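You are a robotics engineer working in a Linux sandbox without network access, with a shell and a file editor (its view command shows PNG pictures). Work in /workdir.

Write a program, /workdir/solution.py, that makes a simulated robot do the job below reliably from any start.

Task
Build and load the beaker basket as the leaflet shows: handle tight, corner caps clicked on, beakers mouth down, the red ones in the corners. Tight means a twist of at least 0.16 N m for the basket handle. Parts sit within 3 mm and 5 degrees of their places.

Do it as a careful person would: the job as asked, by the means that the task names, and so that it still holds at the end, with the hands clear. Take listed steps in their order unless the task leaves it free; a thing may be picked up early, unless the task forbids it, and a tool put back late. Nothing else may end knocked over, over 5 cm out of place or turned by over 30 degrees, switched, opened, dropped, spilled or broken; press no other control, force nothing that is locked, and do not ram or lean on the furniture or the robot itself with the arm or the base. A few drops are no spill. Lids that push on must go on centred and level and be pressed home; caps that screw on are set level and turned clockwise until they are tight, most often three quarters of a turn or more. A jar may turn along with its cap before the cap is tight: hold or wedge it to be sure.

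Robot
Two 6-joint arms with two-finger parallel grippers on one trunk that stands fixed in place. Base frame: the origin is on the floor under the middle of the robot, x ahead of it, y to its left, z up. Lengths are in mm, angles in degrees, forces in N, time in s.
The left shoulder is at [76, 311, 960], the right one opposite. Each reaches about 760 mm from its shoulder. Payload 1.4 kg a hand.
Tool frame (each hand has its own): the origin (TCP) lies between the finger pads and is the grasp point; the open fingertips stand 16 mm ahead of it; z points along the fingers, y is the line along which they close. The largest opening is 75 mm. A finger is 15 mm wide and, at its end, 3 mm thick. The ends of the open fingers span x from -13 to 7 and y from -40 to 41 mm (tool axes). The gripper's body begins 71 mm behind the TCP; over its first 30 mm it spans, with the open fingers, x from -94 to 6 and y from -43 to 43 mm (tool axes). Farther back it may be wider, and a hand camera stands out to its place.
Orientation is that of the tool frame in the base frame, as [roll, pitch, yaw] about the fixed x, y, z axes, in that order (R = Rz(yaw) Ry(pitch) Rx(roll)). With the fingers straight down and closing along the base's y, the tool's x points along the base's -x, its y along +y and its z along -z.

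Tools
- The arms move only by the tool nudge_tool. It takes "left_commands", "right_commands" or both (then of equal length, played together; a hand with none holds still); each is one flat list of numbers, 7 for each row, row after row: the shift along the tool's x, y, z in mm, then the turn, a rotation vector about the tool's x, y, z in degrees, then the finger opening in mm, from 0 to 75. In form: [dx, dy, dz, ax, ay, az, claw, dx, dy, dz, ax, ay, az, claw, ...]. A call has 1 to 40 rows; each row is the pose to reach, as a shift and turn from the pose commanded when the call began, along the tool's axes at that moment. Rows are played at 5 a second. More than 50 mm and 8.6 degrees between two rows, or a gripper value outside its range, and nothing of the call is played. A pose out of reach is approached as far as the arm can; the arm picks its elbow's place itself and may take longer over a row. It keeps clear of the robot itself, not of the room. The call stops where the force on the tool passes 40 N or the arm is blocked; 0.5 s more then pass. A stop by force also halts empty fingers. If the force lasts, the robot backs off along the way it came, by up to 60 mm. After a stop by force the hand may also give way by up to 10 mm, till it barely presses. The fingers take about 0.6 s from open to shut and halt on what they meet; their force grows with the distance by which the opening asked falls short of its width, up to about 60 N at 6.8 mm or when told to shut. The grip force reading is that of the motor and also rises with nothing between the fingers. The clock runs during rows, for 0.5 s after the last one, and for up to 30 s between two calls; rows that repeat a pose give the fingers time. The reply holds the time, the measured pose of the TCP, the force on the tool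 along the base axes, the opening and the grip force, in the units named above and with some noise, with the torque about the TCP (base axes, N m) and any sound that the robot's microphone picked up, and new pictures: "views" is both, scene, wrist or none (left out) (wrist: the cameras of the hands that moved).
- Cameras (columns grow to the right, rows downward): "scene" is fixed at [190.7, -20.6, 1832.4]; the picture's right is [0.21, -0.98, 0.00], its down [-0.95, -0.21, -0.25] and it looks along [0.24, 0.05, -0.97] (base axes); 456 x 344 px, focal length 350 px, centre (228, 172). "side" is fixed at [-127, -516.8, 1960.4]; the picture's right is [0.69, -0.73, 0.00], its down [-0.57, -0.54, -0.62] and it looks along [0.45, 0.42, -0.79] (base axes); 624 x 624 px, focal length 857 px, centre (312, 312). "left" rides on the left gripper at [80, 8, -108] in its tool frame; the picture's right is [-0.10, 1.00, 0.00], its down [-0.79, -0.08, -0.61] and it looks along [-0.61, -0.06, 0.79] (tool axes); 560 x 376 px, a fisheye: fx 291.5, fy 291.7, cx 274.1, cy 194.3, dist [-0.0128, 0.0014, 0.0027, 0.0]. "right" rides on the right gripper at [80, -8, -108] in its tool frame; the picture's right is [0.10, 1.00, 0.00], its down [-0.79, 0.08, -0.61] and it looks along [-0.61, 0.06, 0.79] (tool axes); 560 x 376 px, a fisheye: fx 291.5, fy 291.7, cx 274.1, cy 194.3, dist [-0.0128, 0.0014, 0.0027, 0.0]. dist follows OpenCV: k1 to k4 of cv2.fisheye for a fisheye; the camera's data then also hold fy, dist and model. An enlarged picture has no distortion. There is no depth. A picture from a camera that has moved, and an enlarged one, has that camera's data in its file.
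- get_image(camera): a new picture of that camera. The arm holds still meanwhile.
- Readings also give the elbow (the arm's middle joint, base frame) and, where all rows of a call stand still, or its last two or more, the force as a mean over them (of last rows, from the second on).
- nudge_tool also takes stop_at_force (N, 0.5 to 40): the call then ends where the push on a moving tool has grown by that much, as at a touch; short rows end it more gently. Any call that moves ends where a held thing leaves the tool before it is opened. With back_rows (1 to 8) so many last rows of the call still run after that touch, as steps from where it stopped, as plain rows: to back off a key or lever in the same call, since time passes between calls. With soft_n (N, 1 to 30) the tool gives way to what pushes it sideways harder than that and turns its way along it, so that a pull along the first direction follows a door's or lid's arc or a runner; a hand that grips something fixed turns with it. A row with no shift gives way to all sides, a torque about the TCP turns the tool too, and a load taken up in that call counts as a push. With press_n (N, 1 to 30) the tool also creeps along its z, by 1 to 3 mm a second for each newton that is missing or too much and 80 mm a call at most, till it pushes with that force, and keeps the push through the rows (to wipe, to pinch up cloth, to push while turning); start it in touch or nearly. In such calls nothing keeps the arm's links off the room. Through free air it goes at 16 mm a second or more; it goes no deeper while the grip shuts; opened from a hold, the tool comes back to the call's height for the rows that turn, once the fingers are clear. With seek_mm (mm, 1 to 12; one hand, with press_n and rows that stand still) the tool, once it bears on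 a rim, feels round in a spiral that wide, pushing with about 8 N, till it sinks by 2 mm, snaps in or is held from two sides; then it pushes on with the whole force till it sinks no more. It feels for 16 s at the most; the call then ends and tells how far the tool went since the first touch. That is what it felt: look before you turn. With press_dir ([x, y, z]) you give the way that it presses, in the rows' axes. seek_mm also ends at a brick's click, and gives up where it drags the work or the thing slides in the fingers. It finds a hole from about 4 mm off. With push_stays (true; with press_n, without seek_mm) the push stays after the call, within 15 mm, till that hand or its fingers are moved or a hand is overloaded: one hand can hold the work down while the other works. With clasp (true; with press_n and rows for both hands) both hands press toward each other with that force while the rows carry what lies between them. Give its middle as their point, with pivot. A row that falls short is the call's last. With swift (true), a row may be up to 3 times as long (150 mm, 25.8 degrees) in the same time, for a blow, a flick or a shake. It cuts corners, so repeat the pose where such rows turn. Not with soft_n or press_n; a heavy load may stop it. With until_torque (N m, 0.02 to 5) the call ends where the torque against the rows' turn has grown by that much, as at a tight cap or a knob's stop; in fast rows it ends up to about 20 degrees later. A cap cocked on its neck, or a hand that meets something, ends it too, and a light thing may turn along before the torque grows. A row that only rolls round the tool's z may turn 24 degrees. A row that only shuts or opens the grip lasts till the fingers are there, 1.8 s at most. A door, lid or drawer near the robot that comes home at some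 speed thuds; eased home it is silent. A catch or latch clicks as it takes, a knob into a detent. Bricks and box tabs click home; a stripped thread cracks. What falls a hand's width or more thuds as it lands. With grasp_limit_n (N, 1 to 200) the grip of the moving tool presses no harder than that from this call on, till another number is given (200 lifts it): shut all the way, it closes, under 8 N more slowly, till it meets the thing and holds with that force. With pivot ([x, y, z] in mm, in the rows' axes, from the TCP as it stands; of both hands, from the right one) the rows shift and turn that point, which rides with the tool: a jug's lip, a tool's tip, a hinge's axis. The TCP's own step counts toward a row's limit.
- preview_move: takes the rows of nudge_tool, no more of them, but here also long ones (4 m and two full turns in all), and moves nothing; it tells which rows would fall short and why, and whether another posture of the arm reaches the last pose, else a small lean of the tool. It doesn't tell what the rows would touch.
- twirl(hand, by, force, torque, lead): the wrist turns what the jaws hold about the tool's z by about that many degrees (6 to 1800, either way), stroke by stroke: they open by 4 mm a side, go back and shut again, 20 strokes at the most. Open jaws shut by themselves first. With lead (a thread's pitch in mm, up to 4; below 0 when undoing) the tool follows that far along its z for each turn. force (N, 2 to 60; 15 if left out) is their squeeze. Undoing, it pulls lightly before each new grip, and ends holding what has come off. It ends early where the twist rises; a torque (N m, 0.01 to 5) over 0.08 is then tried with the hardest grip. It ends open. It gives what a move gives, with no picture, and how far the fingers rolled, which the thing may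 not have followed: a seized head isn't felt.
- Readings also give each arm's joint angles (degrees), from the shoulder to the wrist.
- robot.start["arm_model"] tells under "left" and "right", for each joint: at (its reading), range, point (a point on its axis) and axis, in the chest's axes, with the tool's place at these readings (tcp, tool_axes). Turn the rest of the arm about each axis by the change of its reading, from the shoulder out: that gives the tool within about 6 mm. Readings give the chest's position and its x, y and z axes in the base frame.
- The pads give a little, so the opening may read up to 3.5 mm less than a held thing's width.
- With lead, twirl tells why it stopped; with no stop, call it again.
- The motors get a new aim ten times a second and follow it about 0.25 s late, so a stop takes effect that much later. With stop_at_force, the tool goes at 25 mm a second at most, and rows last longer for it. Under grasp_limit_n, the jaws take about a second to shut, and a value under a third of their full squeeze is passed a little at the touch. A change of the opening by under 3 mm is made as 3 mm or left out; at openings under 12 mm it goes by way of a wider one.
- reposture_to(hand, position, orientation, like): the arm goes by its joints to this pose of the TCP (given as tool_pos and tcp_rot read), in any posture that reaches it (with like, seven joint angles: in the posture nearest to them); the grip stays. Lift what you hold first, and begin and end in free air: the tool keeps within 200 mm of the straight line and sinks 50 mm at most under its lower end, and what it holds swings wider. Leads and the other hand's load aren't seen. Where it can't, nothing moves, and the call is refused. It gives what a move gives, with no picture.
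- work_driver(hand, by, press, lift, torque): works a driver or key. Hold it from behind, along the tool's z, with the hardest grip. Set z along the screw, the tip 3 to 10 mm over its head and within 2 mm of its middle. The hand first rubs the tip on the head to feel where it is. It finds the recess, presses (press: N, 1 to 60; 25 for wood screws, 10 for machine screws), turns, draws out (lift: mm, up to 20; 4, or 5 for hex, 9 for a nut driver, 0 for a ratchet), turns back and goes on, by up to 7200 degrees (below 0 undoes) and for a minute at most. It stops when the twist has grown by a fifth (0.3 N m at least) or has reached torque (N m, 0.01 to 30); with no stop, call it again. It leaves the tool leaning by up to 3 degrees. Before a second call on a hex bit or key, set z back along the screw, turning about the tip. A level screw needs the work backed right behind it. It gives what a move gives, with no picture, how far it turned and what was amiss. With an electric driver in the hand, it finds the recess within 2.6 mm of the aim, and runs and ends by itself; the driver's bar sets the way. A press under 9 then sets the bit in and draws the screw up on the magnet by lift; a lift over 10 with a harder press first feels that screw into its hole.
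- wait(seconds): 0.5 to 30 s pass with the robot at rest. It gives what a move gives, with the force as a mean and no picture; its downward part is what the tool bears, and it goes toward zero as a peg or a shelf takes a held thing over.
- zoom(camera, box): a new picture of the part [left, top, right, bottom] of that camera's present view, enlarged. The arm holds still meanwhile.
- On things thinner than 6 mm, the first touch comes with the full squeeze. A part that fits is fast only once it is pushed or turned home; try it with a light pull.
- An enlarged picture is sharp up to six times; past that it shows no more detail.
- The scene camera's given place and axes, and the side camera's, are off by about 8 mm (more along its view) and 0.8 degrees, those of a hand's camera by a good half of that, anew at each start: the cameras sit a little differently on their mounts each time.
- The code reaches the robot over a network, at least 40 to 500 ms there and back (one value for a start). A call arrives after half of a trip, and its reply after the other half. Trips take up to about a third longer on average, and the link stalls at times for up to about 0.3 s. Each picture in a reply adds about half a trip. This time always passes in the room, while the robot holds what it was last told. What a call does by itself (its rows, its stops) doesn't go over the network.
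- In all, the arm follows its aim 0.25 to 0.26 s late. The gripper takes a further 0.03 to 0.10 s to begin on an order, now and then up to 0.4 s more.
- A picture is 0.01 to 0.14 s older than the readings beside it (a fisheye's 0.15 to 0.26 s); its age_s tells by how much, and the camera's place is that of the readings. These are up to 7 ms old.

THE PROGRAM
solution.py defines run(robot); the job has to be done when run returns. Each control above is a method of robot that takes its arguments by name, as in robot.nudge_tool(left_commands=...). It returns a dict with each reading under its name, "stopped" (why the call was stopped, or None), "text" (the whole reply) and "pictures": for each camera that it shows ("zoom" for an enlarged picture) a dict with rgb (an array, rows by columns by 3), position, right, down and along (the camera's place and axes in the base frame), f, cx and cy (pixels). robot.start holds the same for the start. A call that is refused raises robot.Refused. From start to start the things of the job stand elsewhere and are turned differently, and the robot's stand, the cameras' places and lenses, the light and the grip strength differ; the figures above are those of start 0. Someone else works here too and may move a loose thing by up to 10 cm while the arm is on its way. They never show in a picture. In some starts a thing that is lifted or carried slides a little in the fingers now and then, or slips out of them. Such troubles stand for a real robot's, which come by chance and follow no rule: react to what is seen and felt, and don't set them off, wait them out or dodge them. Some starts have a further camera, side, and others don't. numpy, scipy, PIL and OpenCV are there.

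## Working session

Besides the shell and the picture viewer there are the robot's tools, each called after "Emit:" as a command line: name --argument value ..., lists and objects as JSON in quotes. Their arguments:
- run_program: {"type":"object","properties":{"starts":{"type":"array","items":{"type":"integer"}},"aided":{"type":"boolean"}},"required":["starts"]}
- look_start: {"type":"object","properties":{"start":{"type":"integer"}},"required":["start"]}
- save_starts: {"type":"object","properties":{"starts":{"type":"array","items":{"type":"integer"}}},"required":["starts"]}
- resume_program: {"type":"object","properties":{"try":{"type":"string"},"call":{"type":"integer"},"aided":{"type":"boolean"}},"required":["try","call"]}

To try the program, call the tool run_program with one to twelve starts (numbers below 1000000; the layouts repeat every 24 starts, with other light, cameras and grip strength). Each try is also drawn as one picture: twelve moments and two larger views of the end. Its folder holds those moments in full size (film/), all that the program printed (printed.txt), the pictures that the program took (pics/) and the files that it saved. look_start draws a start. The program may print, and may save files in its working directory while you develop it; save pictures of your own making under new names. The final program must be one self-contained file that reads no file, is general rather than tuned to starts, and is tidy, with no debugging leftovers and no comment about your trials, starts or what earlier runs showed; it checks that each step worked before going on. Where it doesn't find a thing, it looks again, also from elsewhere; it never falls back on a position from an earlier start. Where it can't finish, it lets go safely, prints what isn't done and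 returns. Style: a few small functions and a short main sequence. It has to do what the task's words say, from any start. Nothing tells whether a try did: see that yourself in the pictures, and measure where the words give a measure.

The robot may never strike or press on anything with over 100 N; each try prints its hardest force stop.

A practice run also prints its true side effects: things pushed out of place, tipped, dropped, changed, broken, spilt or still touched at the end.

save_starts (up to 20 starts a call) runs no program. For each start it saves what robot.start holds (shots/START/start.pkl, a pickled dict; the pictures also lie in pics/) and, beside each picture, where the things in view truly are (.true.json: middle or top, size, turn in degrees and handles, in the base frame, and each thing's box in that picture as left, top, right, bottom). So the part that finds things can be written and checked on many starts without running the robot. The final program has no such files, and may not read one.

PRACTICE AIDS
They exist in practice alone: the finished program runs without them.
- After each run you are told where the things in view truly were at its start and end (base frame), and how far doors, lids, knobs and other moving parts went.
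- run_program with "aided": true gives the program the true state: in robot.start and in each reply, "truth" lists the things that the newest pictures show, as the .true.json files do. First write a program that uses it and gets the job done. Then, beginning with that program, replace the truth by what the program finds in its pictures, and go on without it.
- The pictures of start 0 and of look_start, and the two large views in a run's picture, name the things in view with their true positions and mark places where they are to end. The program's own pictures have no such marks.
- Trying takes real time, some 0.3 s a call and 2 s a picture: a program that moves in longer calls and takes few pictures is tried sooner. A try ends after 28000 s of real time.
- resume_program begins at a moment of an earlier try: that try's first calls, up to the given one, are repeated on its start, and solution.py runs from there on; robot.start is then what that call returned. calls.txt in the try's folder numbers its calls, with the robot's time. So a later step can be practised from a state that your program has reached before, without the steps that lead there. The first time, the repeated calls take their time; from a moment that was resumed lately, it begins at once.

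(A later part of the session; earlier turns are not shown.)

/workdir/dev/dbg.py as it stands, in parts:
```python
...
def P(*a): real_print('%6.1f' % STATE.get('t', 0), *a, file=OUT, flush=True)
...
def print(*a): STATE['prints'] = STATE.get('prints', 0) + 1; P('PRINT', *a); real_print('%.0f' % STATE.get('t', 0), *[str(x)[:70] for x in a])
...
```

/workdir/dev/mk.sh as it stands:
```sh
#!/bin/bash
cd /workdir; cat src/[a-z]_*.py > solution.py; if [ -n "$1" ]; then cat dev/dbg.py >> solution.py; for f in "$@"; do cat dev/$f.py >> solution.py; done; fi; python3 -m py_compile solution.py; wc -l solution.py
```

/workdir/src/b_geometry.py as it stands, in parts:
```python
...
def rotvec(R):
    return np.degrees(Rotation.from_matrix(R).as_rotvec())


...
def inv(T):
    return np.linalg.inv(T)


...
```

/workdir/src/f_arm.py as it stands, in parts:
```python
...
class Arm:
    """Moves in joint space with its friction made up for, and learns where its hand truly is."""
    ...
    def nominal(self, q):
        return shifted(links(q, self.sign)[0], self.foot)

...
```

Emit:
run_program --starts '[25,26,27,32,33,35,38,39,40,42,44,47]' --aided true

```text
start 25: the program ran to its end; ended at 1350 s after 962 calls; force stops 0; side effects: none; picture: runs/023_start25/film.png
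truly, at the start (base frame, mm): divider middle [560.0, -112.0, 772.0], turned 0.0 degrees; divider middle [560.0, -148.0, 772.0], turned 0.0 degrees; divider middle [560.0, -184.0, 772.0], turned 0.0 degrees; divider middle [560.0, -220.0, 772.0], turned 0.0 degrees; juice beaker middle [346.0, 198.0, 778.0], turned 104.0 degrees; juice beaker middle [386.0, 317.0, 778.0], turned 106.0 degrees; juice beaker middle [476.0, 212.0, 778.0], turned 101.0 degrees; juice beaker middle [476.0, 303.0, 778.0], turned 99.0 degrees; juice beaker middle [560.0, 222.0, 778.0], turned 88.0 degrees; juice beaker middle [545.0, 292.0, 778.0], turned 90.0 degrees; juice beaker middle [647.0, 198.0, 778.0], turned 82.0 degrees; juice beaker middle [672.0, 306.0, 778.0], turned 105.0 degrees; basket handle middle [346.0, 17.0, 757.0], turned -47.0 degrees; corner cap middle [321.0, -75.0, 751.0], turned -103.0 degrees; corner cap middle [428.0, -117.0, 751.0], turned 170.0 degrees; corner cap middle [445.0, -249.0, 751.0], turned -101.0 degrees
truly, at the end (base frame, mm): divider middle [493.0, 70.0, 774.0], turned 0.0 degrees; divider middle [493.0, 7.0, 774.0], turned 0.0 degrees; divider middle [463.0, 39.0, 774.0], turned 90.0 degrees; divider middle [525.0, 39.0, 774.0], turned 90.0 degrees; juice beaker middle [432.0, -24.0, 784.0], turned 75.0 degrees; juice beaker middle [493.0, 101.0, 784.0], turned 67.0 degrees; juice beaker middle [555.0, 100.0, 784.0], turned 71.0 degrees; juice beaker middle [555.0, 38.0, 784.0], turned 71.0 degrees; juice beaker middle [493.0, -24.0, 784.0], turned 50.0 degrees; juice beaker middle [556.0, -23.0, 784.0], turned 41.0 degrees; juice beaker middle [431.0, 39.0, 784.0], turned 42.0 degrees; juice beaker middle [431.0, 101.0, 784.0],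 turned 66.0 degrees; basket handle middle [494.0, 39.0, 805.0], turned -149.0 degrees; corner cap middle [594.0, 139.0, 802.0], turned -43.0 degrees; corner cap middle [593.0, -61.0, 802.0], turned -179.0 degrees; corner cap middle [394.0, 139.0, 802.0], turned -59.0 degrees
1350 The basket is built and loaded.

start 26: the program ran to its end; ended at 1250 s after 960 calls; force stops 0; side effects: none; picture: runs/023_start26/film.png
truly, at the start (base frame, mm): divider middle [555.0, -162.0, 772.0], turned 0.0 degrees; divider middle [560.0, -198.0, 772.0], turned 0.0 degrees; divider middle [560.0, -234.0, 772.0], turned 0.0 degrees; divider middle [560.0, -270.0, 772.0], turned 0.0 degrees; juice beaker middle [385.0, 171.0, 778.0], turned 91.0 degrees; juice beaker middle [380.0, 274.0, 778.0], turned 52.0 degrees; juice beaker middle [455.0, 177.0, 778.0], turned 91.0 degrees; juice beaker middle [468.0, 275.0, 778.0], turned 77.0 degrees; juice beaker middle [530.0, 151.0, 778.0], turned 96.0 degrees; juice beaker middle [554.0, 237.0, 778.0], turned 82.0 degrees; juice beaker middle [620.0, 159.0, 778.0], turned 82.0 degrees; juice beaker middle [635.0, 271.0, 778.0], turned 102.0 degrees; basket handle middle [363.0, -213.0, 757.0], turned -177.0 degrees; corner cap middle [341.0, -95.0, 751.0], turned 34.0 degrees; corner cap middle [440.0, -301.0, 751.0], turned -157.0 degrees; corner cap middle [323.0, 73.0, 751.0], turned -160.0 degrees
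truly, at the end (base frame, mm): divider middle [496.0, -39.0, 774.0], turned 0.0 degrees; divider middle [496.0, 24.0, 774.0], turned 0.0 degrees; divider middle [465.0, -8.0, 774.0], turned 90.0 degrees; divider middle [527.0, -8.0, 774.0], turned 90.0 degrees; juice beaker middle [558.0, -68.0, 784.0], turned 90.0 degrees; juice beaker middle [496.0, 54.0, 784.0], turned 13.0 degrees; juice beaker middle [434.0, -70.0, 784.0], turned 71.0 degrees; juice beaker middle [496.0, -69.0, 784.0], turned 16.0 degrees; juice beaker middle [557.0, -7.0, 784.0], turned 95.0 degrees; juice beaker middle [558.0, 55.0, 784.0], turned 62.0 degrees; juice beaker middle [433.0, -7.0, 784.0], turned 43.0 degrees; juice beaker middle [435.0, 56.0, 784.0], turned 63.0 degrees; basket handle middle [496.0, -7.0, 805.0], turned -153.0 degrees; corner cap middle [597.0, 92.0, 802.0], turned 73.0 degrees; corner cap middle [397.0, 93.0, 802.0], turned -106.0 degrees; corner cap middle [596.0, -107.0, 802.0], turned 153.0 degrees
748 Setback: the corner cap is not where it was
1250 The basket is built and loaded.

start 27: the program ran to its end; ended at 1175 s after 646 calls; force stops 0; side effects: none; picture: runs/023_start27/film.png
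truly, at the start (base frame, mm): divider middle [509.0, -183.0, 765.0], turned -2.0 degrees; divider middle [510.0, -248.0, 772.0], turned 0.0 degrees; divider middle [510.0, -284.0, 772.0], turned 0.0 degrees; divider middle [509.0, -330.0, 772.0], turned 0.0 degrees; juice beaker middle [334.0, 120.0, 778.0], turned 81.0 degrees; juice beaker middle [321.0, 227.0, 778.0], turned 70.0 degrees; juice beaker middle [422.0, 102.0, 778.0], turned 92.0 degrees; juice beaker middle [426.0, 214.0, 778.0], turned 96.0 degrees; juice beaker middle [498.0, 113.0, 778.0], turned 90.0 degrees; juice beaker middle [504.0, 184.0, 778.0], turned 98.0 degrees; juice beaker middle [570.0, 91.0, 778.0], turned 90.0 degrees; juice beaker middle [578.0, 200.0, 778.0], turned 93.0 degrees; basket handle middle [272.0, -164.0, 756.0], turned 171.0 degrees; corner cap middle [289.0, -71.0, 751.0], turned -40.0 degrees; corner cap middle [357.0, -325.0, 751.0], turned -26.0 degrees; corner cap middle [298.0, 29.0, 751.0], turned 8.0 degrees
truly, at the end (base frame, mm): divider middle [441.0, -89.0, 774.0], turned 0.0 degrees; divider middle [441.0, -27.0, 774.0], turned 0.0 degrees; divider middle [410.0, -58.0, 774.0], turned 90.0 degrees; divider middle [472.0, -59.0, 774.0], turned 90.0 degrees; juice beaker middle [334.0, 120.0, 778.0], turned 81.0 degrees; juice beaker middle [321.0, 227.0, 778.0], turned 70.0 degrees; juice beaker middle [422.0, 102.0, 778.0], turned 92.0 degrees; juice beaker middle [426.0, 214.0, 778.0], turned 96.0 degrees; juice beaker middle [498.0, 113.0, 778.0], turned 90.0 degrees; juice beaker middle [504.0, 184.0, 778.0], turned 98.0 degrees; juice beaker middle [570.0, 91.0, 778.0], turned 90.0 degrees; juice beaker middle [578.0, 200.0, 778.0], turned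 93.0 degrees; basket handle middle [441.0, -58.0, 805.0], turned -171.0 degrees; corner cap middle [314.0, -136.0, 751.0], turned -35.0 degrees; corner cap middle [540.0, -158.0, 802.0], turned 14.0 degrees; corner cap middle [298.0, 29.0, 751.0], turned 8.0 degrees
674 Setback: the corner cap is not where it was
784 Setback: a pose was out of reach
833 Setback: a pose was out of reach
881 Setback: a pose was out of reach
929 Setback: a pose was out of reach
977 Setback: a pose was out of reach
1027 Setback: a pose was out of reach
1074 Setback: a pose was out of reach
1125 Setback: a pose was out of reach
1172 Setback: a pose was out of reach
0) > STATE.get('maxprints', 9): STATE['limit'] = STATE['maxprints'] = 1e9; raise SystemExit('dev limit')
                                                                                                                                               ^^^^^^^^^^^^^^^^^^^^^^^^^^^^^
SystemExit: dev limit

start 32: the program ran to its end; ended at 1489 s after 991 calls; force stops 0; side effects: none; picture: runs/023_start32/film.png
truly, at the start (base frame, mm): divider middle [505.0, -91.0, 768.0], turned 2.0 degrees; divider middle [510.0, -148.0, 772.0], turned 0.0 degrees; divider middle [510.0, -184.0, 772.0], turned 0.0 degrees; divider middle [510.0, -220.0, 772.0], turned 0.0 degrees; juice beaker middle [325.0, 214.0, 778.0], turned 93.0 degrees; juice beaker middle [315.0, 318.0, 778.0], turned 104.0 degrees; juice beaker middle [395.0, 221.0, 778.0], turned 101.0 degrees; juice beaker middle [397.0, 337.0, 778.0], turned 93.0 degrees; juice beaker middle [506.0, 204.0, 778.0], turned 93.0 degrees; juice beaker middle [473.0, 317.0, 778.0], turned 93.0 degrees; juice beaker middle [576.0, 221.0, 778.0], turned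 88.0 degrees; juice beaker middle [596.0, 326.0, 778.0], turned 91.0 degrees; basket handle middle [298.0, -202.0, 757.0], turned 50.0 degrees; corner cap middle [285.0, 4.0, 751.0], turned -88.0 degrees; corner cap middle [379.0, -110.0, 751.0], turned -102.0 degrees; corner cap middle [527.0, -262.0, 751.0], turned 59.0 degrees
truly, at the end (base frame, mm): divider middle [444.0, 8.0, 774.0], turned 0.0 degrees; divider middle [444.0, 70.0, 774.0], turned 0.0 degrees; divider middle [475.0, 39.0, 774.0], turned 90.0 degrees; divider middle [413.0, 39.0, 774.0], turned 90.0 degrees; juice beaker middle [380.0, -22.0, 784.0], turned 62.0 degrees; juice beaker middle [444.0, 101.0, 784.0], turned 67.0 degrees; juice beaker middle [505.0, 102.0, 784.0], turned 72.0 degrees; juice beaker middle [505.0, 40.0, 784.0], turned 51.0 degrees; juice beaker middle [443.0, -23.0, 784.0], turned 78.0 degrees; juice beaker middle [506.0, -23.0, 784.0], turned 43.0 degrees; juice beaker middle [380.0, 40.0, 784.0], turned 49.0 degrees; juice beaker middle [382.0, 103.0, 784.0], turned 42.0 degrees; basket handle middle [444.0, 40.0, 805.0], turned -70.0 degrees; corner cap middle [543.0, -61.0, 802.0], turned -108.0 degrees; corner cap middle [544.0, 139.0, 802.0], turned -82.0 degrees; corner cap middle [344.0, 140.0, 802.0], turned 121.0 degrees
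1489 The basket is built and loaded.

start 33: the program ran to its end; ended at 2231 s after 1502 calls; force stops 0; side effects: none; picture: runs/023_start33/film.png
truly, at the start (base frame, mm): divider middle [560.0, -112.0, 772.0], turned 1.0 degrees; divider middle [560.0, -148.0, 772.0], turned 0.0 degrees; divider middle [557.0, -190.0, 772.0], turned 6.0 degrees; divider middle [560.0, -220.0, 772.0], turned 0.0 degrees; juice beaker middle [343.0, 167.0, 778.0], turned 88.0 degrees; juice beaker middle [364.0, 331.0, 778.0], turned 106.0 degrees; juice beaker middle [468.0, 198.0, 778.0], turned 84.0 degrees; juice beaker middle [449.0, 337.0, 778.0], turned 113.0 degrees; juice beaker middle [552.0, 203.0, 778.0], turned 85.0 degrees; juice beaker middle [536.0, 290.0, 778.0], turned 99.0 degrees; juice beaker middle [625.0, 212.0, 778.0], turned 90.0 degrees; juice beaker middle [609.0, 348.0, 778.0], turned 81.0 degrees; basket handle middle [366.0, -208.0, 757.0], turned 106.0 degrees; corner cap middle [340.0, 52.0, 751.0], turned -132.0 degrees; corner cap middle [425.0, -199.0, 751.0], turned -30.0 degrees; corner cap middle [311.0, 98.0, 751.0], turned -164.0 degrees
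truly, at the end (base frame, mm): divider middle [484.0, 8.0, 774.0], turned -2.0 degrees; divider middle [486.0, 70.0, 774.0], turned -2.0 degrees; divider middle [516.0, 38.0, 774.0], turned 88.0 degrees; divider middle [453.0, 40.0, 774.0], turned 88.0 degrees; juice beaker middle [443.0, -38.0, 832.0], turned 66.0 degrees; juice beaker middle [487.0, 101.0, 784.0], turned 136.0 degrees; juice beaker middle [548.0, 98.0, 784.0], turned 55.0 degrees; juice beaker middle [490.0, -28.0, 784.0], turned 63.0 degrees; juice beaker middle [547.0, 38.0, 784.0], turned 57.0 degrees; juice beaker middle [425.0, 103.0, 784.0], turned 51.0 degrees; juice beaker middle [422.0, 40.0, 784.0], turned 51.0 degrees; juice beaker middle [545.0, -24.0, 784.0], turned 30.0 degrees; basket handle middle [485.0, 38.0, 805.0], turned -137.0 degrees; corner cap middle [587.0, 136.0, 802.0], turned -93.0 degrees; corner cap middle [382.0, -59.0, 802.0], turned -9.0 degrees; corner cap middle [582.0, -64.0, 802.0], turned -179.0 degrees
906 Trying again: the cap does not click on
1095 Trying again: the cap does not click on
1274 Trying again: the cap does not click on
2107 Trying again: something is in the way of the hand
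2115 Trying again: something is in the way of the hand
2124 Trying again: something is in the way of the hand
2183 Trying again: something is in the way of the hand
2193 Trying again: something is in the way of the hand
2205 Trying again: something is in the way of the hand
2222 Setback: the red beaker is not where it was let go
0) > STATE.get('maxprints', 9): STATE['limit'] = STATE['maxprints'] = 1e9; raise SystemExit('dev limit')
                                                                                                                                               ^^^^^^^^^^^^^^^^^^^^^^^^^^^^^
SystemExit: dev limit

start 35: the program ran to its end; ended at 1701 s after 1061 calls; force stops 0; side effects: none; picture: runs/023_start35/film.png
truly, at the start (base frame, mm): divider middle [560.0, -145.0, 768.0], turned 2.0 degrees; divider middle [578.0, -183.0, 772.0], turned 4.0 degrees; divider middle [560.0, -234.0, 772.0], turned 0.0 degrees; divider middle [560.0, -270.0, 772.0], turned 0.0 degrees; juice beaker middle [345.0, 128.0, 778.0], turned 88.0 degrees; juice beaker middle [375.0, 275.0, 778.0], turned 127.0 degrees; juice beaker middle [447.0, 159.0, 778.0], turned 84.0 degrees; juice beaker middle [471.0, 283.0, 778.0], turned 75.0 degrees; juice beaker middle [526.0, 157.0, 778.0], turned 92.0 degrees; juice beaker middle [548.0, 260.0, 778.0], turned 93.0 degrees; juice beaker middle [630.0, 159.0, 778.0], turned 108.0 degrees; juice beaker middle [624.0, 236.0, 778.0], turned 92.0 degrees; basket handle middle [397.0, -225.0, 757.0], turned -141.0 degrees; corner cap middle [316.0, -205.0, 751.0], turned -106.0 degrees; corner cap middle [334.0, 46.0, 751.0], turned -25.0 degrees; corner cap middle [309.0, -49.0, 751.0], turned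 45.0 degrees
truly, at the end (base frame, mm): divider middle [494.0, -43.0, 774.0], turned 0.0 degrees; divider middle [494.0, 18.0, 774.0], turned 0.0 degrees; divider middle [525.0, -12.0, 774.0], turned 90.0 degrees; divider middle [463.0, -13.0, 774.0], turned 90.0 degrees; juice beaker middle [555.0, -76.0, 784.0], turned 67.0 degrees; juice beaker middle [494.0, 49.0, 784.0], turned 97.0 degrees; juice beaker middle [433.0, -75.0, 784.0], turned 54.0 degrees; juice beaker middle [557.0, -12.0, 784.0], turned 43.0 degrees; juice beaker middle [495.0, -74.0, 784.0], turned 53.0 degrees; juice beaker middle [556.0, 50.0, 784.0], turned 63.0 degrees; juice beaker middle [432.0, -12.0, 784.0], turned 69.0 degrees; juice beaker middle [431.0, 50.0, 784.0], turned 63.0 degrees; basket handle middle [494.0, -13.0, 805.0], turned -145.0 degrees; corner cap middle [594.0, 87.0, 802.0], turned -37.0 degrees; corner cap middle [594.0, -113.0, 802.0], turned -74.0 degrees; corner cap middle [394.0, 87.0, 802.0], turned 74.0 degrees
349 Setback: something is in the way of the hand
1701 The basket is built and loaded.

start 38: the program ran to its end; ended at 1163 s after 754 calls; force stops 0; side effects: none; picture: runs/023_start38/film.png
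truly, at the start (base frame, mm): divider middle [565.0, -131.0, 767.0], turned -4.0 degrees; divider middle [566.0, -181.0, 772.0], turned 3.0 degrees; divider middle [560.0, -234.0, 772.0], turned 0.0 degrees; divider middle [560.0, -270.0, 772.0], turned 0.0 degrees; juice beaker middle [378.0, 149.0, 778.0], turned 87.0 degrees; juice beaker middle [348.0, 279.0, 778.0], turned 107.0 degrees; juice beaker middle [474.0, 172.0, 778.0], turned 95.0 degrees; juice beaker middle [462.0, 257.0, 778.0], turned 71.0 degrees; juice beaker middle [542.0, 164.0, 778.0], turned 87.0 degrees; juice beaker middle [550.0, 236.0, 778.0], turned 71.0 degrees; juice beaker middle [611.0, 155.0, 778.0], turned 87.0 degrees; juice beaker middle [674.0, 271.0, 778.0], turned 70.0 degrees; basket handle middle [418.0, -273.0, 757.0], turned 126.0 degrees; corner cap middle [402.0, -179.0, 751.0], turned 44.0 degrees; corner cap middle [341.0, -266.0, 751.0], turned -108.0 degrees; corner cap middle [326.0, -89.0, 751.0], turned -74.0 degrees
truly, at the end (base frame, mm): 
1163 The basket is built and loaded.

start 39: the program ran to its end; ended at 1287 s after 938 calls; force stops 0; side effects: none; picture: runs/023_start39/film.png
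truly, at the start (base frame, mm): divider middle [521.0, -193.0, 768.0], turned 0.0 degrees; divider middle [497.0, -245.0, 772.0], turned 6.0 degrees; divider middle [510.0, -284.0, 772.0], turned 0.0 degrees; divider middle [510.0, -320.0, 772.0], turned 1.0 degrees; juice beaker middle [317.0, 107.0, 778.0], turned 59.0 degrees; juice beaker middle [408.0, 262.0, 778.0], turned 94.0 degrees; juice beaker middle [414.0, 116.0, 778.0], turned 94.0 degrees; juice beaker middle [412.0, 193.0, 778.0], turned 92.0 degrees; juice beaker middle [482.0, 100.0, 778.0], turned 88.0 degrees; juice beaker middle [492.0, 192.0, 778.0], turned 88.0 degrees; juice beaker middle [570.0, 114.0, 778.0], turned 105.0 degrees; juice beaker middle [581.0, 184.0, 778.0], turned 89.0 degrees; basket handle middle [383.0, -321.0, 756.0], turned -61.0 degrees; corner cap middle [293.0, -331.0, 751.0], turned -152.0 degrees; corner cap middle [275.0, -87.0, 751.0], turned 28.0 degrees; corner cap middle [343.0, -217.0, 751.0], turned -131.0 degrees
truly, at the end (base frame, mm): divider middle [443.0, -93.0, 774.0], turned 0.0 degrees; divider middle [443.0, -31.0, 774.0], turned 0.0 degrees; divider middle [413.0, -62.0, 774.0], turned 90.0 degrees; divider middle [475.0, -62.0, 774.0], turned 90.0 degrees; juice beaker middle [505.0, -123.0, 784.0], turned 34.0 degrees; juice beaker middle [445.0, 0.0, 784.0], turned 64.0 degrees; juice beaker middle [506.0, 1.0, 784.0], turned 84.0 degrees; juice beaker middle [444.0, -123.0, 784.0], turned 80.0 degrees; juice beaker middle [504.0, -62.0, 784.0], turned 78.0 degrees; juice beaker middle [381.0, -125.0, 784.0], turned 59.0 degrees; juice beaker middle [379.0, -62.0, 784.0], turned 73.0 degrees; juice beaker middle [380.0, 0.0, 784.0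], turned 50.0 degrees; basket handle middle [443.0, -62.0, 805.0], turned -79.0 degrees; corner cap middle [343.0, -162.0, 802.0], turned -113.0 degrees; corner cap middle [543.0, -162.0, 802.0], turned 16.0 degrees; corner cap middle [543.0, 38.0, 802.0], turned -102.0 degrees
1287 The basket is built and loaded.

start 40: the program ran to its end; ended at 730 s after 351 calls; force stops 0; side effects: none; picture: runs/023_start40/film.png
truly, at the start (base frame, mm): divider middle [557.0, -83.0, 765.0], turned -1.0 degrees; divider middle [561.0, -130.0, 772.0], turned -2.0 degrees; divider middle [556.0, -165.0, 772.0], turned 5.0 degrees; divider middle [560.0, -220.0, 772.0], turned 0.0 degrees; juice beaker middle [351.0, 203.0, 778.0], turned 71.0 degrees; juice beaker middle [362.0, 321.0, 778.0], turned 64.0 degrees; juice beaker middle [450.0, 193.0, 778.0], turned 85.0 degrees; juice beaker middle [472.0, 328.0, 778.0], turned 67.0 degrees; juice beaker middle [541.0, 218.0, 778.0], turned 71.0 degrees; juice beaker middle [558.0, 320.0, 778.0], turned 95.0 degrees; juice beaker middle [614.0, 226.0, 778.0], turned 94.0 degrees; juice beaker middle [732.0, 274.0, 778.0], turned 107.0 degrees; basket handle middle [318.0, -75.0, 755.0], turned -114.0 degrees; corner cap middle [432.0, -161.0, 751.0], turned 76.0 degrees; corner cap middle [323.0, 11.0, 751.0], turned 114.0 degrees; corner cap middle [640.0, 139.0, 751.0], turned 8.0 degrees
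truly, at the end (base frame, mm): divider middle [492.0, 8.0, 774.0], turned 0.0 degrees; divider middle [492.0, 70.0, 774.0], turned 0.0 degrees; divider middle [461.0, 40.0, 774.0], turned 90.0 degrees; divider middle [524.0, 40.0, 774.0], turned 90.0 degrees; juice beaker middle [351.0, 203.0, 778.0], turned 71.0 degrees; juice beaker middle [362.0, 321.0, 778.0], turned 64.0 degrees; juice beaker middle [450.0, 193.0, 778.0], turned 85.0 degrees; juice beaker middle [472.0, 328.0, 778.0], turned 67.0 degrees; juice beaker middle [541.0, 218.0, 778.0], turned 71.0 degrees; juice beaker middle [558.0, 320.0, 778.0], turned 95.0 degrees; juice beaker middle [614.0, 226.0, 778.0], turned 94.0 degrees; juice beaker middle [732.0, 274.0, 778.0], turned 107.0 degrees; basket handle middle [318.0, -75.0, 755.0], turned -114.0 degrees; corner cap middle [432.0, -161.0, 751.0], turned 76.0 degrees; corner cap middle [323.0, 11.0, 751.0], turned 114.0 degrees; corner cap middle [640.0, 139.0, 751.0], turned 8.0 degrees
178 Setback: the yellow divider is not where it was
368 Setback: stopped in row 20 (right hand): the arm was blocked (arm near the robo
412 Setback: a pose was out of reach
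456 Setback: a pose was out of reach
499 Setback: a pose was out of reach
542 Setback: a pose was out of reach
588 Setback: a pose was out of reach
635 Setback: a pose was out of reach
683 Setback: a pose was out of reach
727 Setback: a pose was out of reach
0) > STATE.get('maxprints', 9): STATE['limit'] = STATE['maxprints'] = 1e9; raise SystemExit('dev limit')
                                                                                                                                               ^^^^^^^^^^^^^^^^^^^^^^^^^^^^^
SystemExit: dev limit

start 42: the program ran to its end; ended at 583 s after 350 calls; force stops 0; side effects: none; picture: runs/023_start42/film.png
truly, at the start (base frame, mm): divider middle [493.0, -241.0, 768.0], turned 0.0 degrees; divider middle [510.0, -298.0, 772.0], turned 0.0 degrees; divider middle [510.0, -334.0, 772.0], turned 0.0 degrees; divider middle [510.0, -370.0, 772.0], turned 0.0 degrees; juice beaker middle [304.0, 51.0, 778.0], turned 92.0 degrees; juice beaker middle [320.0, 139.0, 778.0], turned 78.0 degrees; juice beaker middle [376.0, 46.0, 778.0], turned 87.0 degrees; juice beaker middle [409.0, 122.0, 778.0], turned 99.0 degrees; juice beaker middle [486.0, 72.0, 778.0], turned 106.0 degrees; juice beaker middle [495.0, 145.0, 778.0], turned 90.0 degrees; juice beaker middle [561.0, 67.0, 778.0], turned 98.0 degrees; juice beaker middle [666.0, 122.0, 778.0], turned 79.0 degrees; basket handle middle [351.0, -317.0, 757.0], turned 0.0 degrees; corner cap middle [305.0, -134.0, 751.0], turned -93.0 degrees; corner cap middle [424.0, -401.0, 751.0], turned 13.0 degrees; corner cap middle [343.0, -395.0, 751.0], turned 134.0 degrees
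truly, at the end (base frame, mm): divider middle [445.0, -80.0, 774.0], turned 0.0 degrees; divider middle [444.0, -142.0, 774.0], turned 0.0 degrees; divider middle [476.0, -112.0, 774.0], turned 90.0 degrees; divider middle [414.0, -111.0, 774.0], turned 90.0 degrees; juice beaker middle [304.0, 51.0, 778.0], turned 92.0 degrees; juice beaker middle [320.0, 139.0, 778.0], turned 78.0 degrees; juice beaker middle [376.0, 46.0, 778.0], turned 87.0 degrees; juice beaker middle [409.0, 122.0, 778.0], turned 99.0 degrees; juice beaker middle [486.0, 72.0, 778.0], turned 106.0 degrees; juice beaker middle [495.0, 145.0, 778.0], turned 90.0 degrees; juice beaker middle [561.0, 67.0, 778.0], turned 98.0 degrees; juice beaker middle [666.0, 122.0, 778.0], turned 79.0 degrees; basket handle middle [351.0, -317.0, 757.0], turned 0.0 degrees; corner cap middle [305.0, -134.0, 751.0], turned -93.0 degrees; corner cap middle [424.0, -401.0, 751.0], turned 13.0 degrees; corner cap middle [343.0, -395.0, 751.0], turned 134.0 degrees
279 Setback: a pose was out of reach
313 Setback: a pose was out of reach
346 Setback: a pose was out of reach
380 Setback: a pose was out of reach
412 Setback: a pose was out of reach
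444 Setback: a pose was out of reach
477 Setback: a pose was out of reach
511 Setback: a pose was out of reach
545 Setback: a pose was out of reach
580 Setback: a pose was out of reach
580 Giving up: a handle could not be put in place
0) > STATE.get('maxprints', 9): STATE['limit'] = STATE['maxprints'] = 1e9; raise SystemExit('dev limit')
                                                                                                                                               ^^^^^^^^^^^^^^^^^^^^^^^^^^^^^
SystemExit: dev limit

start 44: the program ran to its end; ended at 1191 s after 951 calls; force stops 0; side effects: none; picture: runs/023_start44/film.png
truly, at the start (base frame, mm): divider middle [568.0, -157.0, 772.0], turned -7.0 degrees; divider middle [565.0, -205.0, 772.0], turned -6.0 degrees; divider middle [560.0, -234.0, 772.0], turned 0.0 degrees; divider middle [560.0, -270.0, 772.0], turned 0.0 degrees; juice beaker middle [392.0, 142.0, 778.0], turned 88.0 degrees; juice beaker middle [358.0, 277.0, 778.0], turned 94.0 degrees; juice beaker middle [465.0, 153.0, 778.0], turned 97.0 degrees; juice beaker middle [433.0, 270.0, 778.0], turned 67.0 degrees; juice beaker middle [554.0, 173.0, 778.0], turned 93.0 degrees; juice beaker middle [537.0, 247.0, 778.0], turned 106.0 degrees; juice beaker middle [645.0, 151.0, 778.0], turned 96.0 degrees; juice beaker middle [634.0, 268.0, 778.0], turned 80.0 degrees; basket handle middle [339.0, -261.0, 757.0], turned -52.0 degrees; corner cap middle [333.0, -143.0, 751.0], turned 147.0 degrees; corner cap middle [343.0, 26.0, 751.0], turned 32.0 degrees; corner cap middle [382.0, -147.0, 751.0], turned -163.0 degrees
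truly, at the end (base frame, mm): divider middle [490.0, 20.0, 774.0], turned 0.0 degrees; divider middle [491.0, -42.0, 774.0], turned 0.0 degrees; divider middle [459.0, -12.0, 774.0], turned 90.0 degrees; divider middle [521.0, -11.0, 774.0], turned 90.0 degrees; juice beaker middle [551.0, -73.0, 784.0], turned 77.0 degrees; juice beaker middle [489.0, 51.0, 784.0], turned 65.0 degrees; juice beaker middle [429.0, -73.0, 784.0], turned 76.0 degrees; juice beaker middle [490.0, -72.0, 784.0], turned 7.0 degrees; juice beaker middle [551.0, -10.0, 784.0], turned 84.0 degrees; juice beaker middle [551.0, 52.0, 784.0], turned 76.0 degrees; juice beaker middle [427.0, -11.0, 784.0], turned 57.0 degrees; juice beaker middle [426.0, 51.0, 784.0], turned 47.0 degrees; basket handle middle [490.0, -10.0, 805.0], turned -158.0 degrees; corner cap middle [589.0, 90.0, 802.0], turned 167.0 degrees; corner cap middle [591.0, -110.0, 802.0], turned -17.0 degrees; corner cap middle [389.0, 89.0, 802.0], turned 166.0 degrees
998 Setback: the red beaker is not where it was
1191 The basket is built and loaded.

start 47: the program ran to its end; ended at 1225 s after 904 calls; force stops 0; side effects: none; picture: runs/023_start47/film.png
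truly, at the start (base frame, mm): divider middle [518.0, -245.0, 768.0], turned 2.0 degrees; divider middle [527.0, -277.0, 772.0], turned 0.0 degrees; divider middle [510.0, -334.0, 772.0], turned 0.0 degrees; divider middle [510.0, -370.0, 772.0], turned 0.0 degrees; juice beaker middle [344.0, 56.0, 778.0], turned 98.0 degrees; juice beaker middle [302.0, 157.0, 778.0], turned 95.0 degrees; juice beaker middle [415.0, 67.0, 778.0], turned 98.0 degrees; juice beaker middle [403.0, 173.0, 778.0], turned 102.0 degrees; juice beaker middle [488.0, 76.0, 778.0], turned 96.0 degrees; juice beaker middle [486.0, 144.0, 778.0], turned 93.0 degrees; juice beaker middle [572.0, 48.0, 778.0], turned 78.0 degrees; juice beaker middle [592.0, 126.0, 778.0], turned 85.0 degrees; basket handle middle [268.0, -169.0, 756.0], turned -141.0 degrees; corner cap middle [284.0, 20.0, 751.0], turned -24.0 degrees; corner cap middle [335.0, -290.0, 751.0], turned 104.0 degrees; corner cap middle [582.0, -65.0, 751.0], turned -121.0 degrees
truly, at the end (base frame, mm): divider middle [443.0, -80.0, 774.0], turned 0.0 degrees; divider middle [443.0, -142.0, 774.0], turned 0.0 degrees; divider middle [412.0, -111.0, 774.0], turned 90.0 degrees; divider middle [474.0, -111.0, 774.0], turned 90.0 degrees; juice beaker middle [505.0, -172.0, 784.0], turned 97.0 degrees; juice beaker middle [506.0, -110.0, 784.0], turned 74.0 degrees; juice beaker middle [505.0, -47.0, 784.0], turned 87.0 degrees; juice beaker middle [443.0, -49.0, 784.0], turned 82.0 degrees; juice beaker middle [443.0, -171.0, 784.0], turned 97.0 degrees; juice beaker middle [489.0, 246.0, 763.0], turned -45.0 degrees; juice beaker middle [568.0, 45.0, 778.0], turned 80.0 degrees; juice beaker middle [611.0, 67.0, 763.0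], turned 3.0 degrees; basket handle middle [443.0, -110.0, 805.0], turned 86.0 degrees; corner cap middle [543.0, -10.0, 802.0], turned -64.0 degrees; corner cap middle [343.0, -211.0, 802.0], turned 114.0 degrees; corner cap middle [343.0, -11.0, 802.0], turned -113.0 degrees
1003 Trying again: stopped in row 8 (left hand): the held thing left the tool; the comman
1010 Setback: the red beaker is not seen in the hand
1046 Setback: the red beaker is not where it was
1090 Trying again: stopped in row 7 (left hand): the held thing left the tool; the comman
1098 Setback: the red beaker is not seen in the hand
1125 Setback: no way to bring a red beaker to its place
1148 Setback: no way to bring a red beaker to its place
1170 Setback: no way to bring a red beaker to its place
1194 Setback: no way to bring a red beaker to its place
1216 Setback: no way to bring a red beaker to its place
0) > STATE.get('maxprints', 9): STATE['limit'] = STATE['maxprints'] = 1e9; raise SystemExit('dev limit')
                                                                                                                                               ^^^^^^^^^^^^^^^^^^^^^^^^^^^^^
SystemExit: dev limit
```

```bash
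cd /workdir
for s in 27 40 42; do echo "== $s"; grep -vE "learn|stops so far" runs/023_start$s/out.txt | grep -B9 -m2 "PRINT Setback: \(a pose\|stopped\)" | cut -c1-260; done
```

```text
== 27
 756.5   push [ -0.  -0. -12.] [ 95.08 -98.42  51.92] -> [ 95.25 -97.66  51.75] F 
 759.9 KEY heard 'snap'
 759.9   push [ -0.  -0. -17.] [ 95.25 -97.66  51.75] -> [ 95.09 -98.12  50.69] F snap
 761.1   grip (29.6,) 30.0 0.1
 763.3   line [ 95.76 -98.59 105.41] err [ 0.21 -0.04 -1.67 -0.06  0.15 -0.04]
 763.3   TRUE corner cap [ 95. -98.  60.] yaw 14.0 tilt 0
 763.3 CHECKPOINT 460 6
 763.3 PLAN green [ 96.06 101.57  50.  ]  left from [-147.5    88.84    9.51] tilt 25 cost 4.6 at [ 0.   0.  12.5] rooms [11.84  3.99] open 40.0 q [ 53.  26. 127.   5. 104.  42.] [ 27.  52.  68.  33.  82. -10.]
 779.6   refit green [153, 154, 155] 0.90 139 at [-147.17   88.24    9.75] moved [ 0.33 -0.6   0.24  0.05 -0.04 -0.06]
 784.0 PRINT Setback: a pose was out of reach
 786.5   line [-148.93   89.86  116.26] err [-0.7   0.76 -0.98  0.05 -0.03 -0.08]
 814.1   refit green [156, 157, 158, 159, 160, 161] 0.01 366 at [ 96.06 101.57  59.5 ] moved [ 0.  0.  0.  0. -0. -0.]
 814.1 seek False [162, 163, 164, 165, 166, 167] [('red', -23, 161, 38), ('red', -111, 179, 37), ('red', 60, 243, 38), ('red', 133, 260, 37), ('blu', 125, 149, 37), ('blu', 53, 172, 37), ('blu', -18, 273, 37), ('blu', -125, 286, 37), ('gre', -100, -162, 9), ('
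 814.1 CHECKPOINT 483 6
 814.1 PLAN green [ 96.06 101.57  50.  ]  left from [-147.59   88.91    9.57] tilt 25 cost 4.6 at [ 0.   0.  12.5] rooms [11.96  3.99] open 40.0 q [ 53.  26. 128.   5. 104.  42.] [ 27.  52.  68.  33.  82. -10.]
 828.6   refit green [168, 169, 170] 0.92 136 at [-146.91   88.68   10.14] moved [ 0.68 -0.23  0.58  0.04 -0.04  0.12]
 833.1 PRINT Setback: a pose was out of reach
== 40
 354.6   refit teal [96, 97, 98] 0.68 124 at [-33.62   0.34  34.69] moved [ 0.22  0.5   1.28  1.66 -0.65 -0.01]
 356.9   grip (14.6,) 14.3 0.1
 359.0   line [-33.43  -1.53  91.72] err [-0.07  0.21 -1.67 -0.09  0.15  0.05]
 359.0   refit teal [99, 100, 101] 0.79 156 at [-33.14  -0.07  32.71] moved [ 0.58  0.03  0.73  0.03 -0.16 -0.13]
 359.0   SITS teal [ 0.72 -0.3   0.71] tilt 1.7
 359.0   TRUE divider [-34.   0.  32.] yaw 90.0 tilt 0
 359.0 CHECKPOINT 220 4
 359.0 PLAN black [-2.85  0.31 10.  ]  right from [-176.73 -114.89   13.36] tilt 50 cost 4.8 at [ 0.  0. 95.] rooms [12.96 25.  ] open 51.0 q [ 72.  43. 120.  26. 127. -77.] [37. 36. 99. -4. 86. -0.]
 366.8 STOP right stopped in row 20 (right hand): the arm was blocked (arm near the robot's body); the commanded pose is now the measured one [-1.0, -0.9, -0.1] [-0.02, -0.02, 0.03] 51.1
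 367.7 PRINT Setback: stopped in row 20 (right hand): the arm was blocked (arm near the robot's body); the commanded pose is now the measured one
 369.6   line [-205.77  -82.48  117.95] err [-0.31 -0.17  1.26  0.24 -0.05  0.06]
 397.9   refit black [102, 103, 104, 105, 106, 107] 0.26 550 at [-3.46  0.91 62.75] moved [-0.6   0.59  0.25 -0.07  0.16  0.06]
 397.9 seek False [108, 109, 110, 111, 112, 113] [('red', 238, 235, 37), ('red', -44, 153, 37), ('red', -144, 163, 37), ('red', 63, 281, 37), ('blu', -22, 288, 37), ('blu', 47, 178, 37), ('blu', 120, 186, 37), ('blu', -133, 281, 37), ('gre', -63, -201, 9), ('g
 397.9 CHECKPOINT 236 4
 397.9 PLAN black [-2.85  0.31 10.  ]  right from [-176.76 -114.75   13.28] tilt 50 cost 4.8 at [ 0.  0. 95.] rooms [12.97 25.  ] open 51.0 q [ 72.  43. 120.  26. 127. -77.] [37. 36. 99. -4. 86. -0.]
 412.5 PRINT Setback: a pose was out of reach
== 42
 268.3   grip (14.7,) 14.2 0.0
 270.3   line [-31.46  -2.05  93.1 ] err [-0.39 -0.48 -0.93 -0.01 -0.04  0.17]
 270.3   refit teal [84, 85, 86] 0.83 177 at [-31.    -1.73  31.85] moved [ 0.05 -0.18 -0.15  0.01  0.23  0.06]
 270.3   SITS teal [ 0.   -1.73 -0.15] tilt 0.3
 270.3   TRUE divider [-31.  -1.  32.] yaw 90.0 tilt 0
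 270.3 CHECKPOINT 197 4
 270.3 PLAN black [ 0.  0. 10.]  right from [ -93.36 -207.1    14.84] tilt -60 cost 5.9 at [ 0.  0. 95.] rooms [13.   21.05] open 51.0 q [ -6.   6. 160. -15.  86.  -5.] [ 2. 52. 90. 50. 29. 75.]
 276.2   BASKET [-0.49 -0.63  0.03] share 0.76 0.76 1
 276.2   refit black [87, 88, 89] 0.80 276 at [ -93.3  -207.76   15.09] moved [ 0.05 -0.65  0.25 -0.12  0.03 -0.06]
 278.8 PRINT Setback: a pose was out of reach
 281.6   line [-136.94 -207.95  118.75] err [ 0.23  0.23  1.25 -0.03 -0.43  0.03]
 303.8   refit black [90, 91, 92, 93, 94, 95] 0.30 457 at [-1.62  0.27 62.63] moved [-1.13  0.9   0.13 -0.05 -0.12 -0.02]
 303.8 seek False [96, 97, 98, 99, 100, 101] [('red', 222, 235, 36), ('red', -70, 155, 37), ('red', -142, 161, 36), ('red', 51, 256, 37), ('blu', 41, 181, 37), ('blu', 117, 180, 36), ('blu', -127, 249, 36), ('blu', -37, 233, 38), ('gre', -21, -291, 10), ('gre'
 303.8 CHECKPOINT 219 4
 303.8 PLAN black [-0.49 -0.63 10.  ]  right from [ -93.48 -207.39   14.97] tilt -55 cost 5.9 at [ 0.  0. 95.] rooms [13. 25.] open 51.0 q [ -6.   5. 164. -23.  86.  -5.] [ 3. 49. 91. 49. 34. 78.]
 313.4 PRINT Setback: a pose was out of reach
```

```bash
cd /workdir && ls runs/023_start27 | head -20; for s in 27 40 42; do echo "== $s"; grep -n "TEXT" runs/023_start$s/out.txt | grep -v "stops so far" | head -5 | cut -c1-400; done; sed -n '465,472p' runs/023_start27/calls.txt | cut -c1-400; sed -n '219,226p' runs/023_start40/calls.txt | cut -c1-300;  sed -n '202,206p' runs/023_start42/calls.txt | cut -c1-300; python3 - <<'EOF'
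import pickle, numpy as np
np.set_printoptions(precision=1, suppress=True, linewidth=200)
for s,t in ((27,784.1),(40,367.8),(40,412.6),(42,278.9),(42,313.5)):
    L=[e for e in pickle.load(open(f'runs/023_start{s}/log.pkl','rb')) if e['what']=='send' and e['t']<=t]
    e=L[-1]; print(s, e['side'], e['t'], 'q0', e['q0'], 'q', e['q'], 'last cmd', e['c'][-1], 'n', len(e['c']), 'min', e['c'].min(0), 'max', e['c'].max(0))
EOF
```

```text
calls.txt
ck127.pkl
ck163.pkl
ck198.pkl
ck233.pkl
ck408.pkl
ck428.pkl
ck460.pkl
ck483.pkl
ck505.pkl
ck52.pkl
ck527.pkl
ck549.pkl
ck571.pkl
ck593.pkl
ck615.pkl
ck637.pkl
ck89.pkl
film
film.png
== 27
== 40
== 42
465 780.8 s zoom
466 781.2 s zoom
467 781.7 s zoom
468 782.9 s nudge_tool
469 784.0 s reposture_to
470 786.5 s nudge_tool
471 792.8 s nudge_tool
472 793.0 s zoom
219 359.8 s zoom
220 360.3 s get_image
221 366.8 s nudge_tool
222 367.7 s reposture_to
223 369.6 s nudge_tool
224 377.5 s nudge_tool
225 377.7 s zoom
226 377.9 s zoom
202 276.6 s zoom
203 276.7 s zoom
204 278.0 s nudge_tool
205 278.8 s reposture_to
206 281.6 s nudge_tool
27 left 784.0 q0 [ 52.5  19.2 124.8  15.1 103.3  41.8] q [ 52.5  19.2 124.8  14.9 103.3  41.8] last cmd [ 52.7  22.3 126.   10.6 103.6  42.1] n 6 min [ 52.7  20.8 125.7   9.5 103.6  42.1] max [ 53.1  23.5 126.7  13.4 104.6  42.8]
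40 right 367.7 q0 [ 35.   51.7  62.3  49.1  64.7 -49.5] q [ 67.5  28.1 112.4  43.8 117.4 -74. ] last cmd [ 72.2  34.5 119.5  34.7 126.9 -77.5] n 20 min [ 35.   25.4  62.3  33.5  64.7 -78.4] max [ 72.7  49.5 120.5  53.7 127.8 -49.5]
40 right 412.5 q0 [-39.9   5.5  98.   74.2  90.2 -40. ] q [ 68.1  33.6 119.3  35.6 125.4 -76.6] last cmd [ 72.1  34.6 119.6  34.7 126.9 -77.5] n 27 min [-38.5   7.   99.1  33.5  91.4 -78.5] max [ 72.6  35.8 120.5  72.7 127.8 -41.3]
42 right 278.8 q0 [ -5.5  -7.4 155.5   2.8  86.8  -4.9] q [ -5.6  -6.3 155.9   1.7  86.8  -4.6] last cmd [ -5.7  -1.3 157.5  -4.9  86.5  -4.7] n 8 min [ -6.2  -5.9 156.4  -5.9  85.7  -4.7] max [ -5.7  -0.1 158.3   1.4  86.5  -3.9]
42 right 313.4 q0 [-40.    6.1  97.8  74.4  90.3 -40. ] q [ -6.9 -10.3 158.5  -1.3  85.8  -5.6] last cmd [ -6.  -10.4 160.1  -3.3  85.9  -4.9] n 20 min [-39.2 -11.8  99.3  -4.3  85.1 -38.7] max [ -5.6   4.5 161.   72.6  89.5  -3.9]
```

View /workdir/runs/023_start40/film.png

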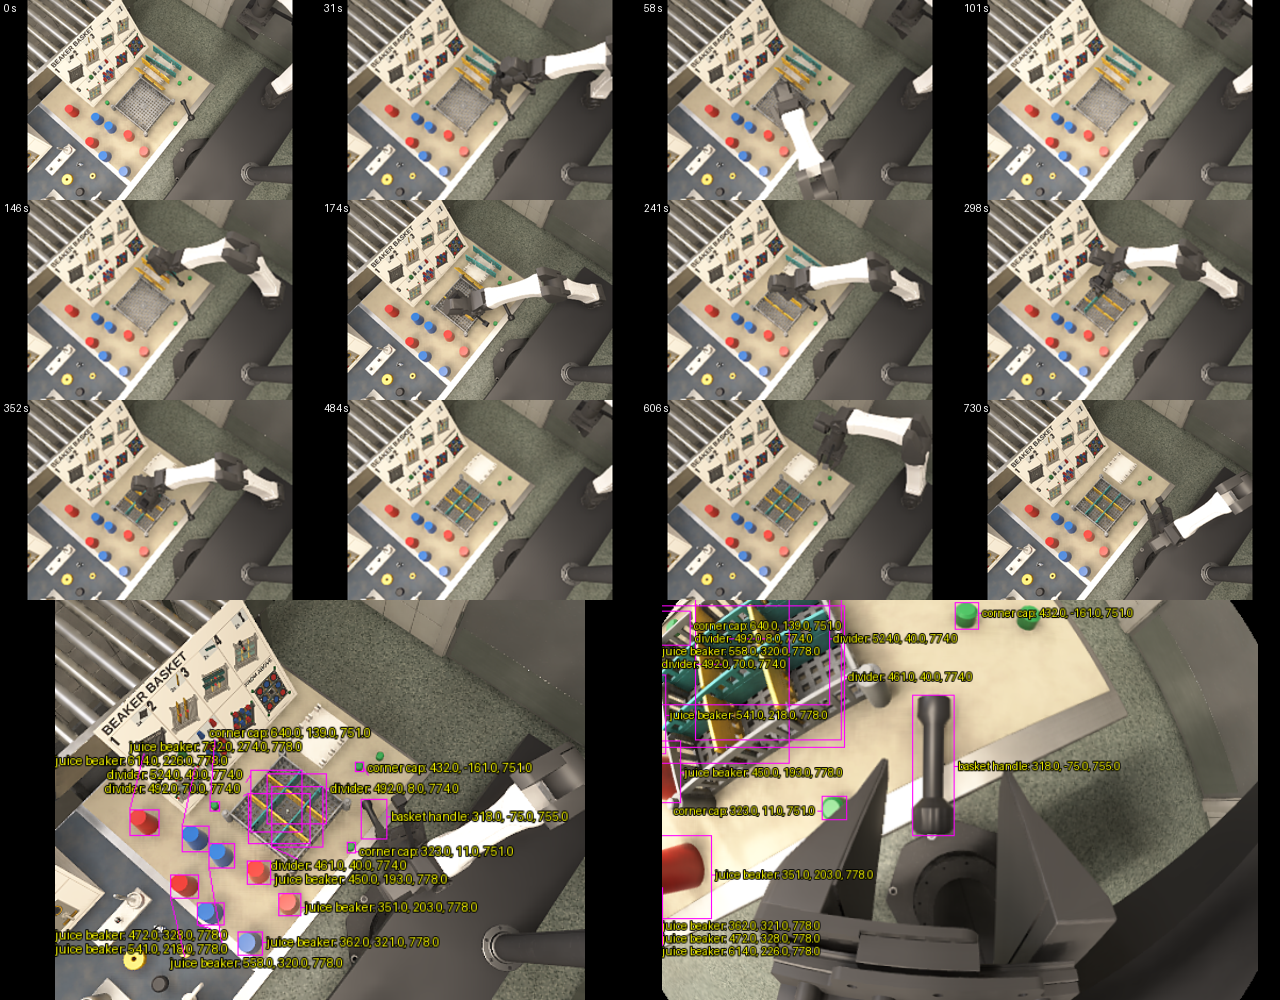

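```bash
cd /workdir && cat > dev/x6.py <<'EOF'
def main(robot):
    arm = Arm(robot, 'right')
    P(robot.start['text'][:1500])
    def preview(qs):
        D = inv(arm.nominal(arm.sent)) @ arm.nominal(np.array(qs, float))
        steps = np.c_[D[:, :3, 3], rotvec(D[:, :3, :3]), np.full(len(D), 51)]
        r = robot.preview_move(right_commands=steps.ravel().tolist()); P({k: v for k, v in r.items() if k not in ('text', 'pictures')}); P(r['text']); return r
    mid = [30, 20, 100, 50, 90, 0]
    preview([mid])
    preview([mid, [72, 34.6, 119.6, 34.7, 126.9, -77.5]])
    preview([mid, [72, 34.6, 119.6, 34.7, 126.9, -77.5], mid, [-5.7, -1.3, 157.5, -4.9, 86.5, -4.7], mid, [52.7, 22.3, 126, 10.6, 103.6, 42.1], mid])
    preview([[-5.7, -1.3, 157.5, -4.9, 86.5, -4.7]])
    preview([mid, [-5.7, -1.3, 140, 10, 86.5, -4.7], [-5.7, -1.3, 150, 0, 86.5, -4.7], [-5.7, -1.3, 157.5, -4.9, 86.5, -4.7], [-5.7, -1.3, 165, -4.9, 86.5, -4.7]])
EOF
dev/mk.sh x6
```

```text
1762 solution.py
```

Emit:
run_program --starts '[0]' --aided true

```text
start 0: the program ran to its end; ended at 1 s after 6 calls; force stops 0; side effects: none; picture: runs/024_start0/film.png
truly, at the start (base frame, mm): divider middle [560.0, -112.0, 772.0], turned 0.0 degrees; divider middle [565.0, -136.0, 772.0], turned 0.0 degrees; divider middle [560.0, -184.0, 772.0], turned 0.0 degrees; divider middle [560.0, -220.0, 772.0], turned 0.0 degrees; juice beaker middle [352.0, 212.0, 778.0], turned 92.0 degrees; juice beaker middle [381.0, 286.0, 778.0], turned 64.0 degrees; juice beaker middle [442.0, 205.0, 778.0], turned 89.0 degrees; juice beaker middle [475.0, 317.0, 778.0], turned 94.0 degrees; juice beaker middle [554.0, 222.0, 778.0], turned 85.0 degrees; juice beaker middle [551.0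, 296.0, 778.0], turned 74.0 degrees; juice beaker middle [630.0, 217.0, 778.0], turned 91.0 degrees; juice beaker middle [660.0, 318.0, 778.0], turned 67.0 degrees; basket handle middle [421.0, -138.0, 757.0], turned -106.0 degrees; corner cap middle [344.0, -27.0, 751.0], turned -106.0 degrees; corner cap middle [325.0, -73.0, 751.0], turned 58.0 degrees; corner cap middle [355.0, 28.0, 751.0], turned 86.0 degrees
truly, at the end (base frame, mm): divider middle [560.0, -112.0, 772.0], turned 0.0 degrees; divider middle [565.0, -136.0, 772.0], turned 0.0 degrees; divider middle [560.0, -184.0, 772.0], turned 0.0 degrees; divider middle [560.0, -220.0, 772.0], turned 0.0 degrees; juice beaker middle [352.0, 212.0, 778.0], turned 92.0 degrees; juice beaker middle [381.0, 286.0, 778.0], turned 64.0 degrees; juice beaker middle [442.0, 205.0, 778.0], turned 89.0 degrees; juice beaker middle [475.0, 317.0, 778.0], turned 94.0 degrees; juice beaker middle [554.0, 222.0, 778.0], turned 85.0 degrees; juice beaker middle [551.0, 296.0, 778.0], turned 74.0 degrees; juice beaker middle [630.0, 217.0, 778.0], turned 91.0 degrees; juice beaker middle [660.0, 318.0, 778.0], turned 67.0 degrees; basket handle middle [421.0, -138.0, 757.0], turned -106.0 degrees; corner cap middle [344.0, -27.0, 751.0], turned -106.0 degrees; corner cap middle [325.0, -73.0, 751.0], turned 58.0 degrees; corner cap middle [355.0, 28.0, 751.0], turned 86.0 degrees
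```

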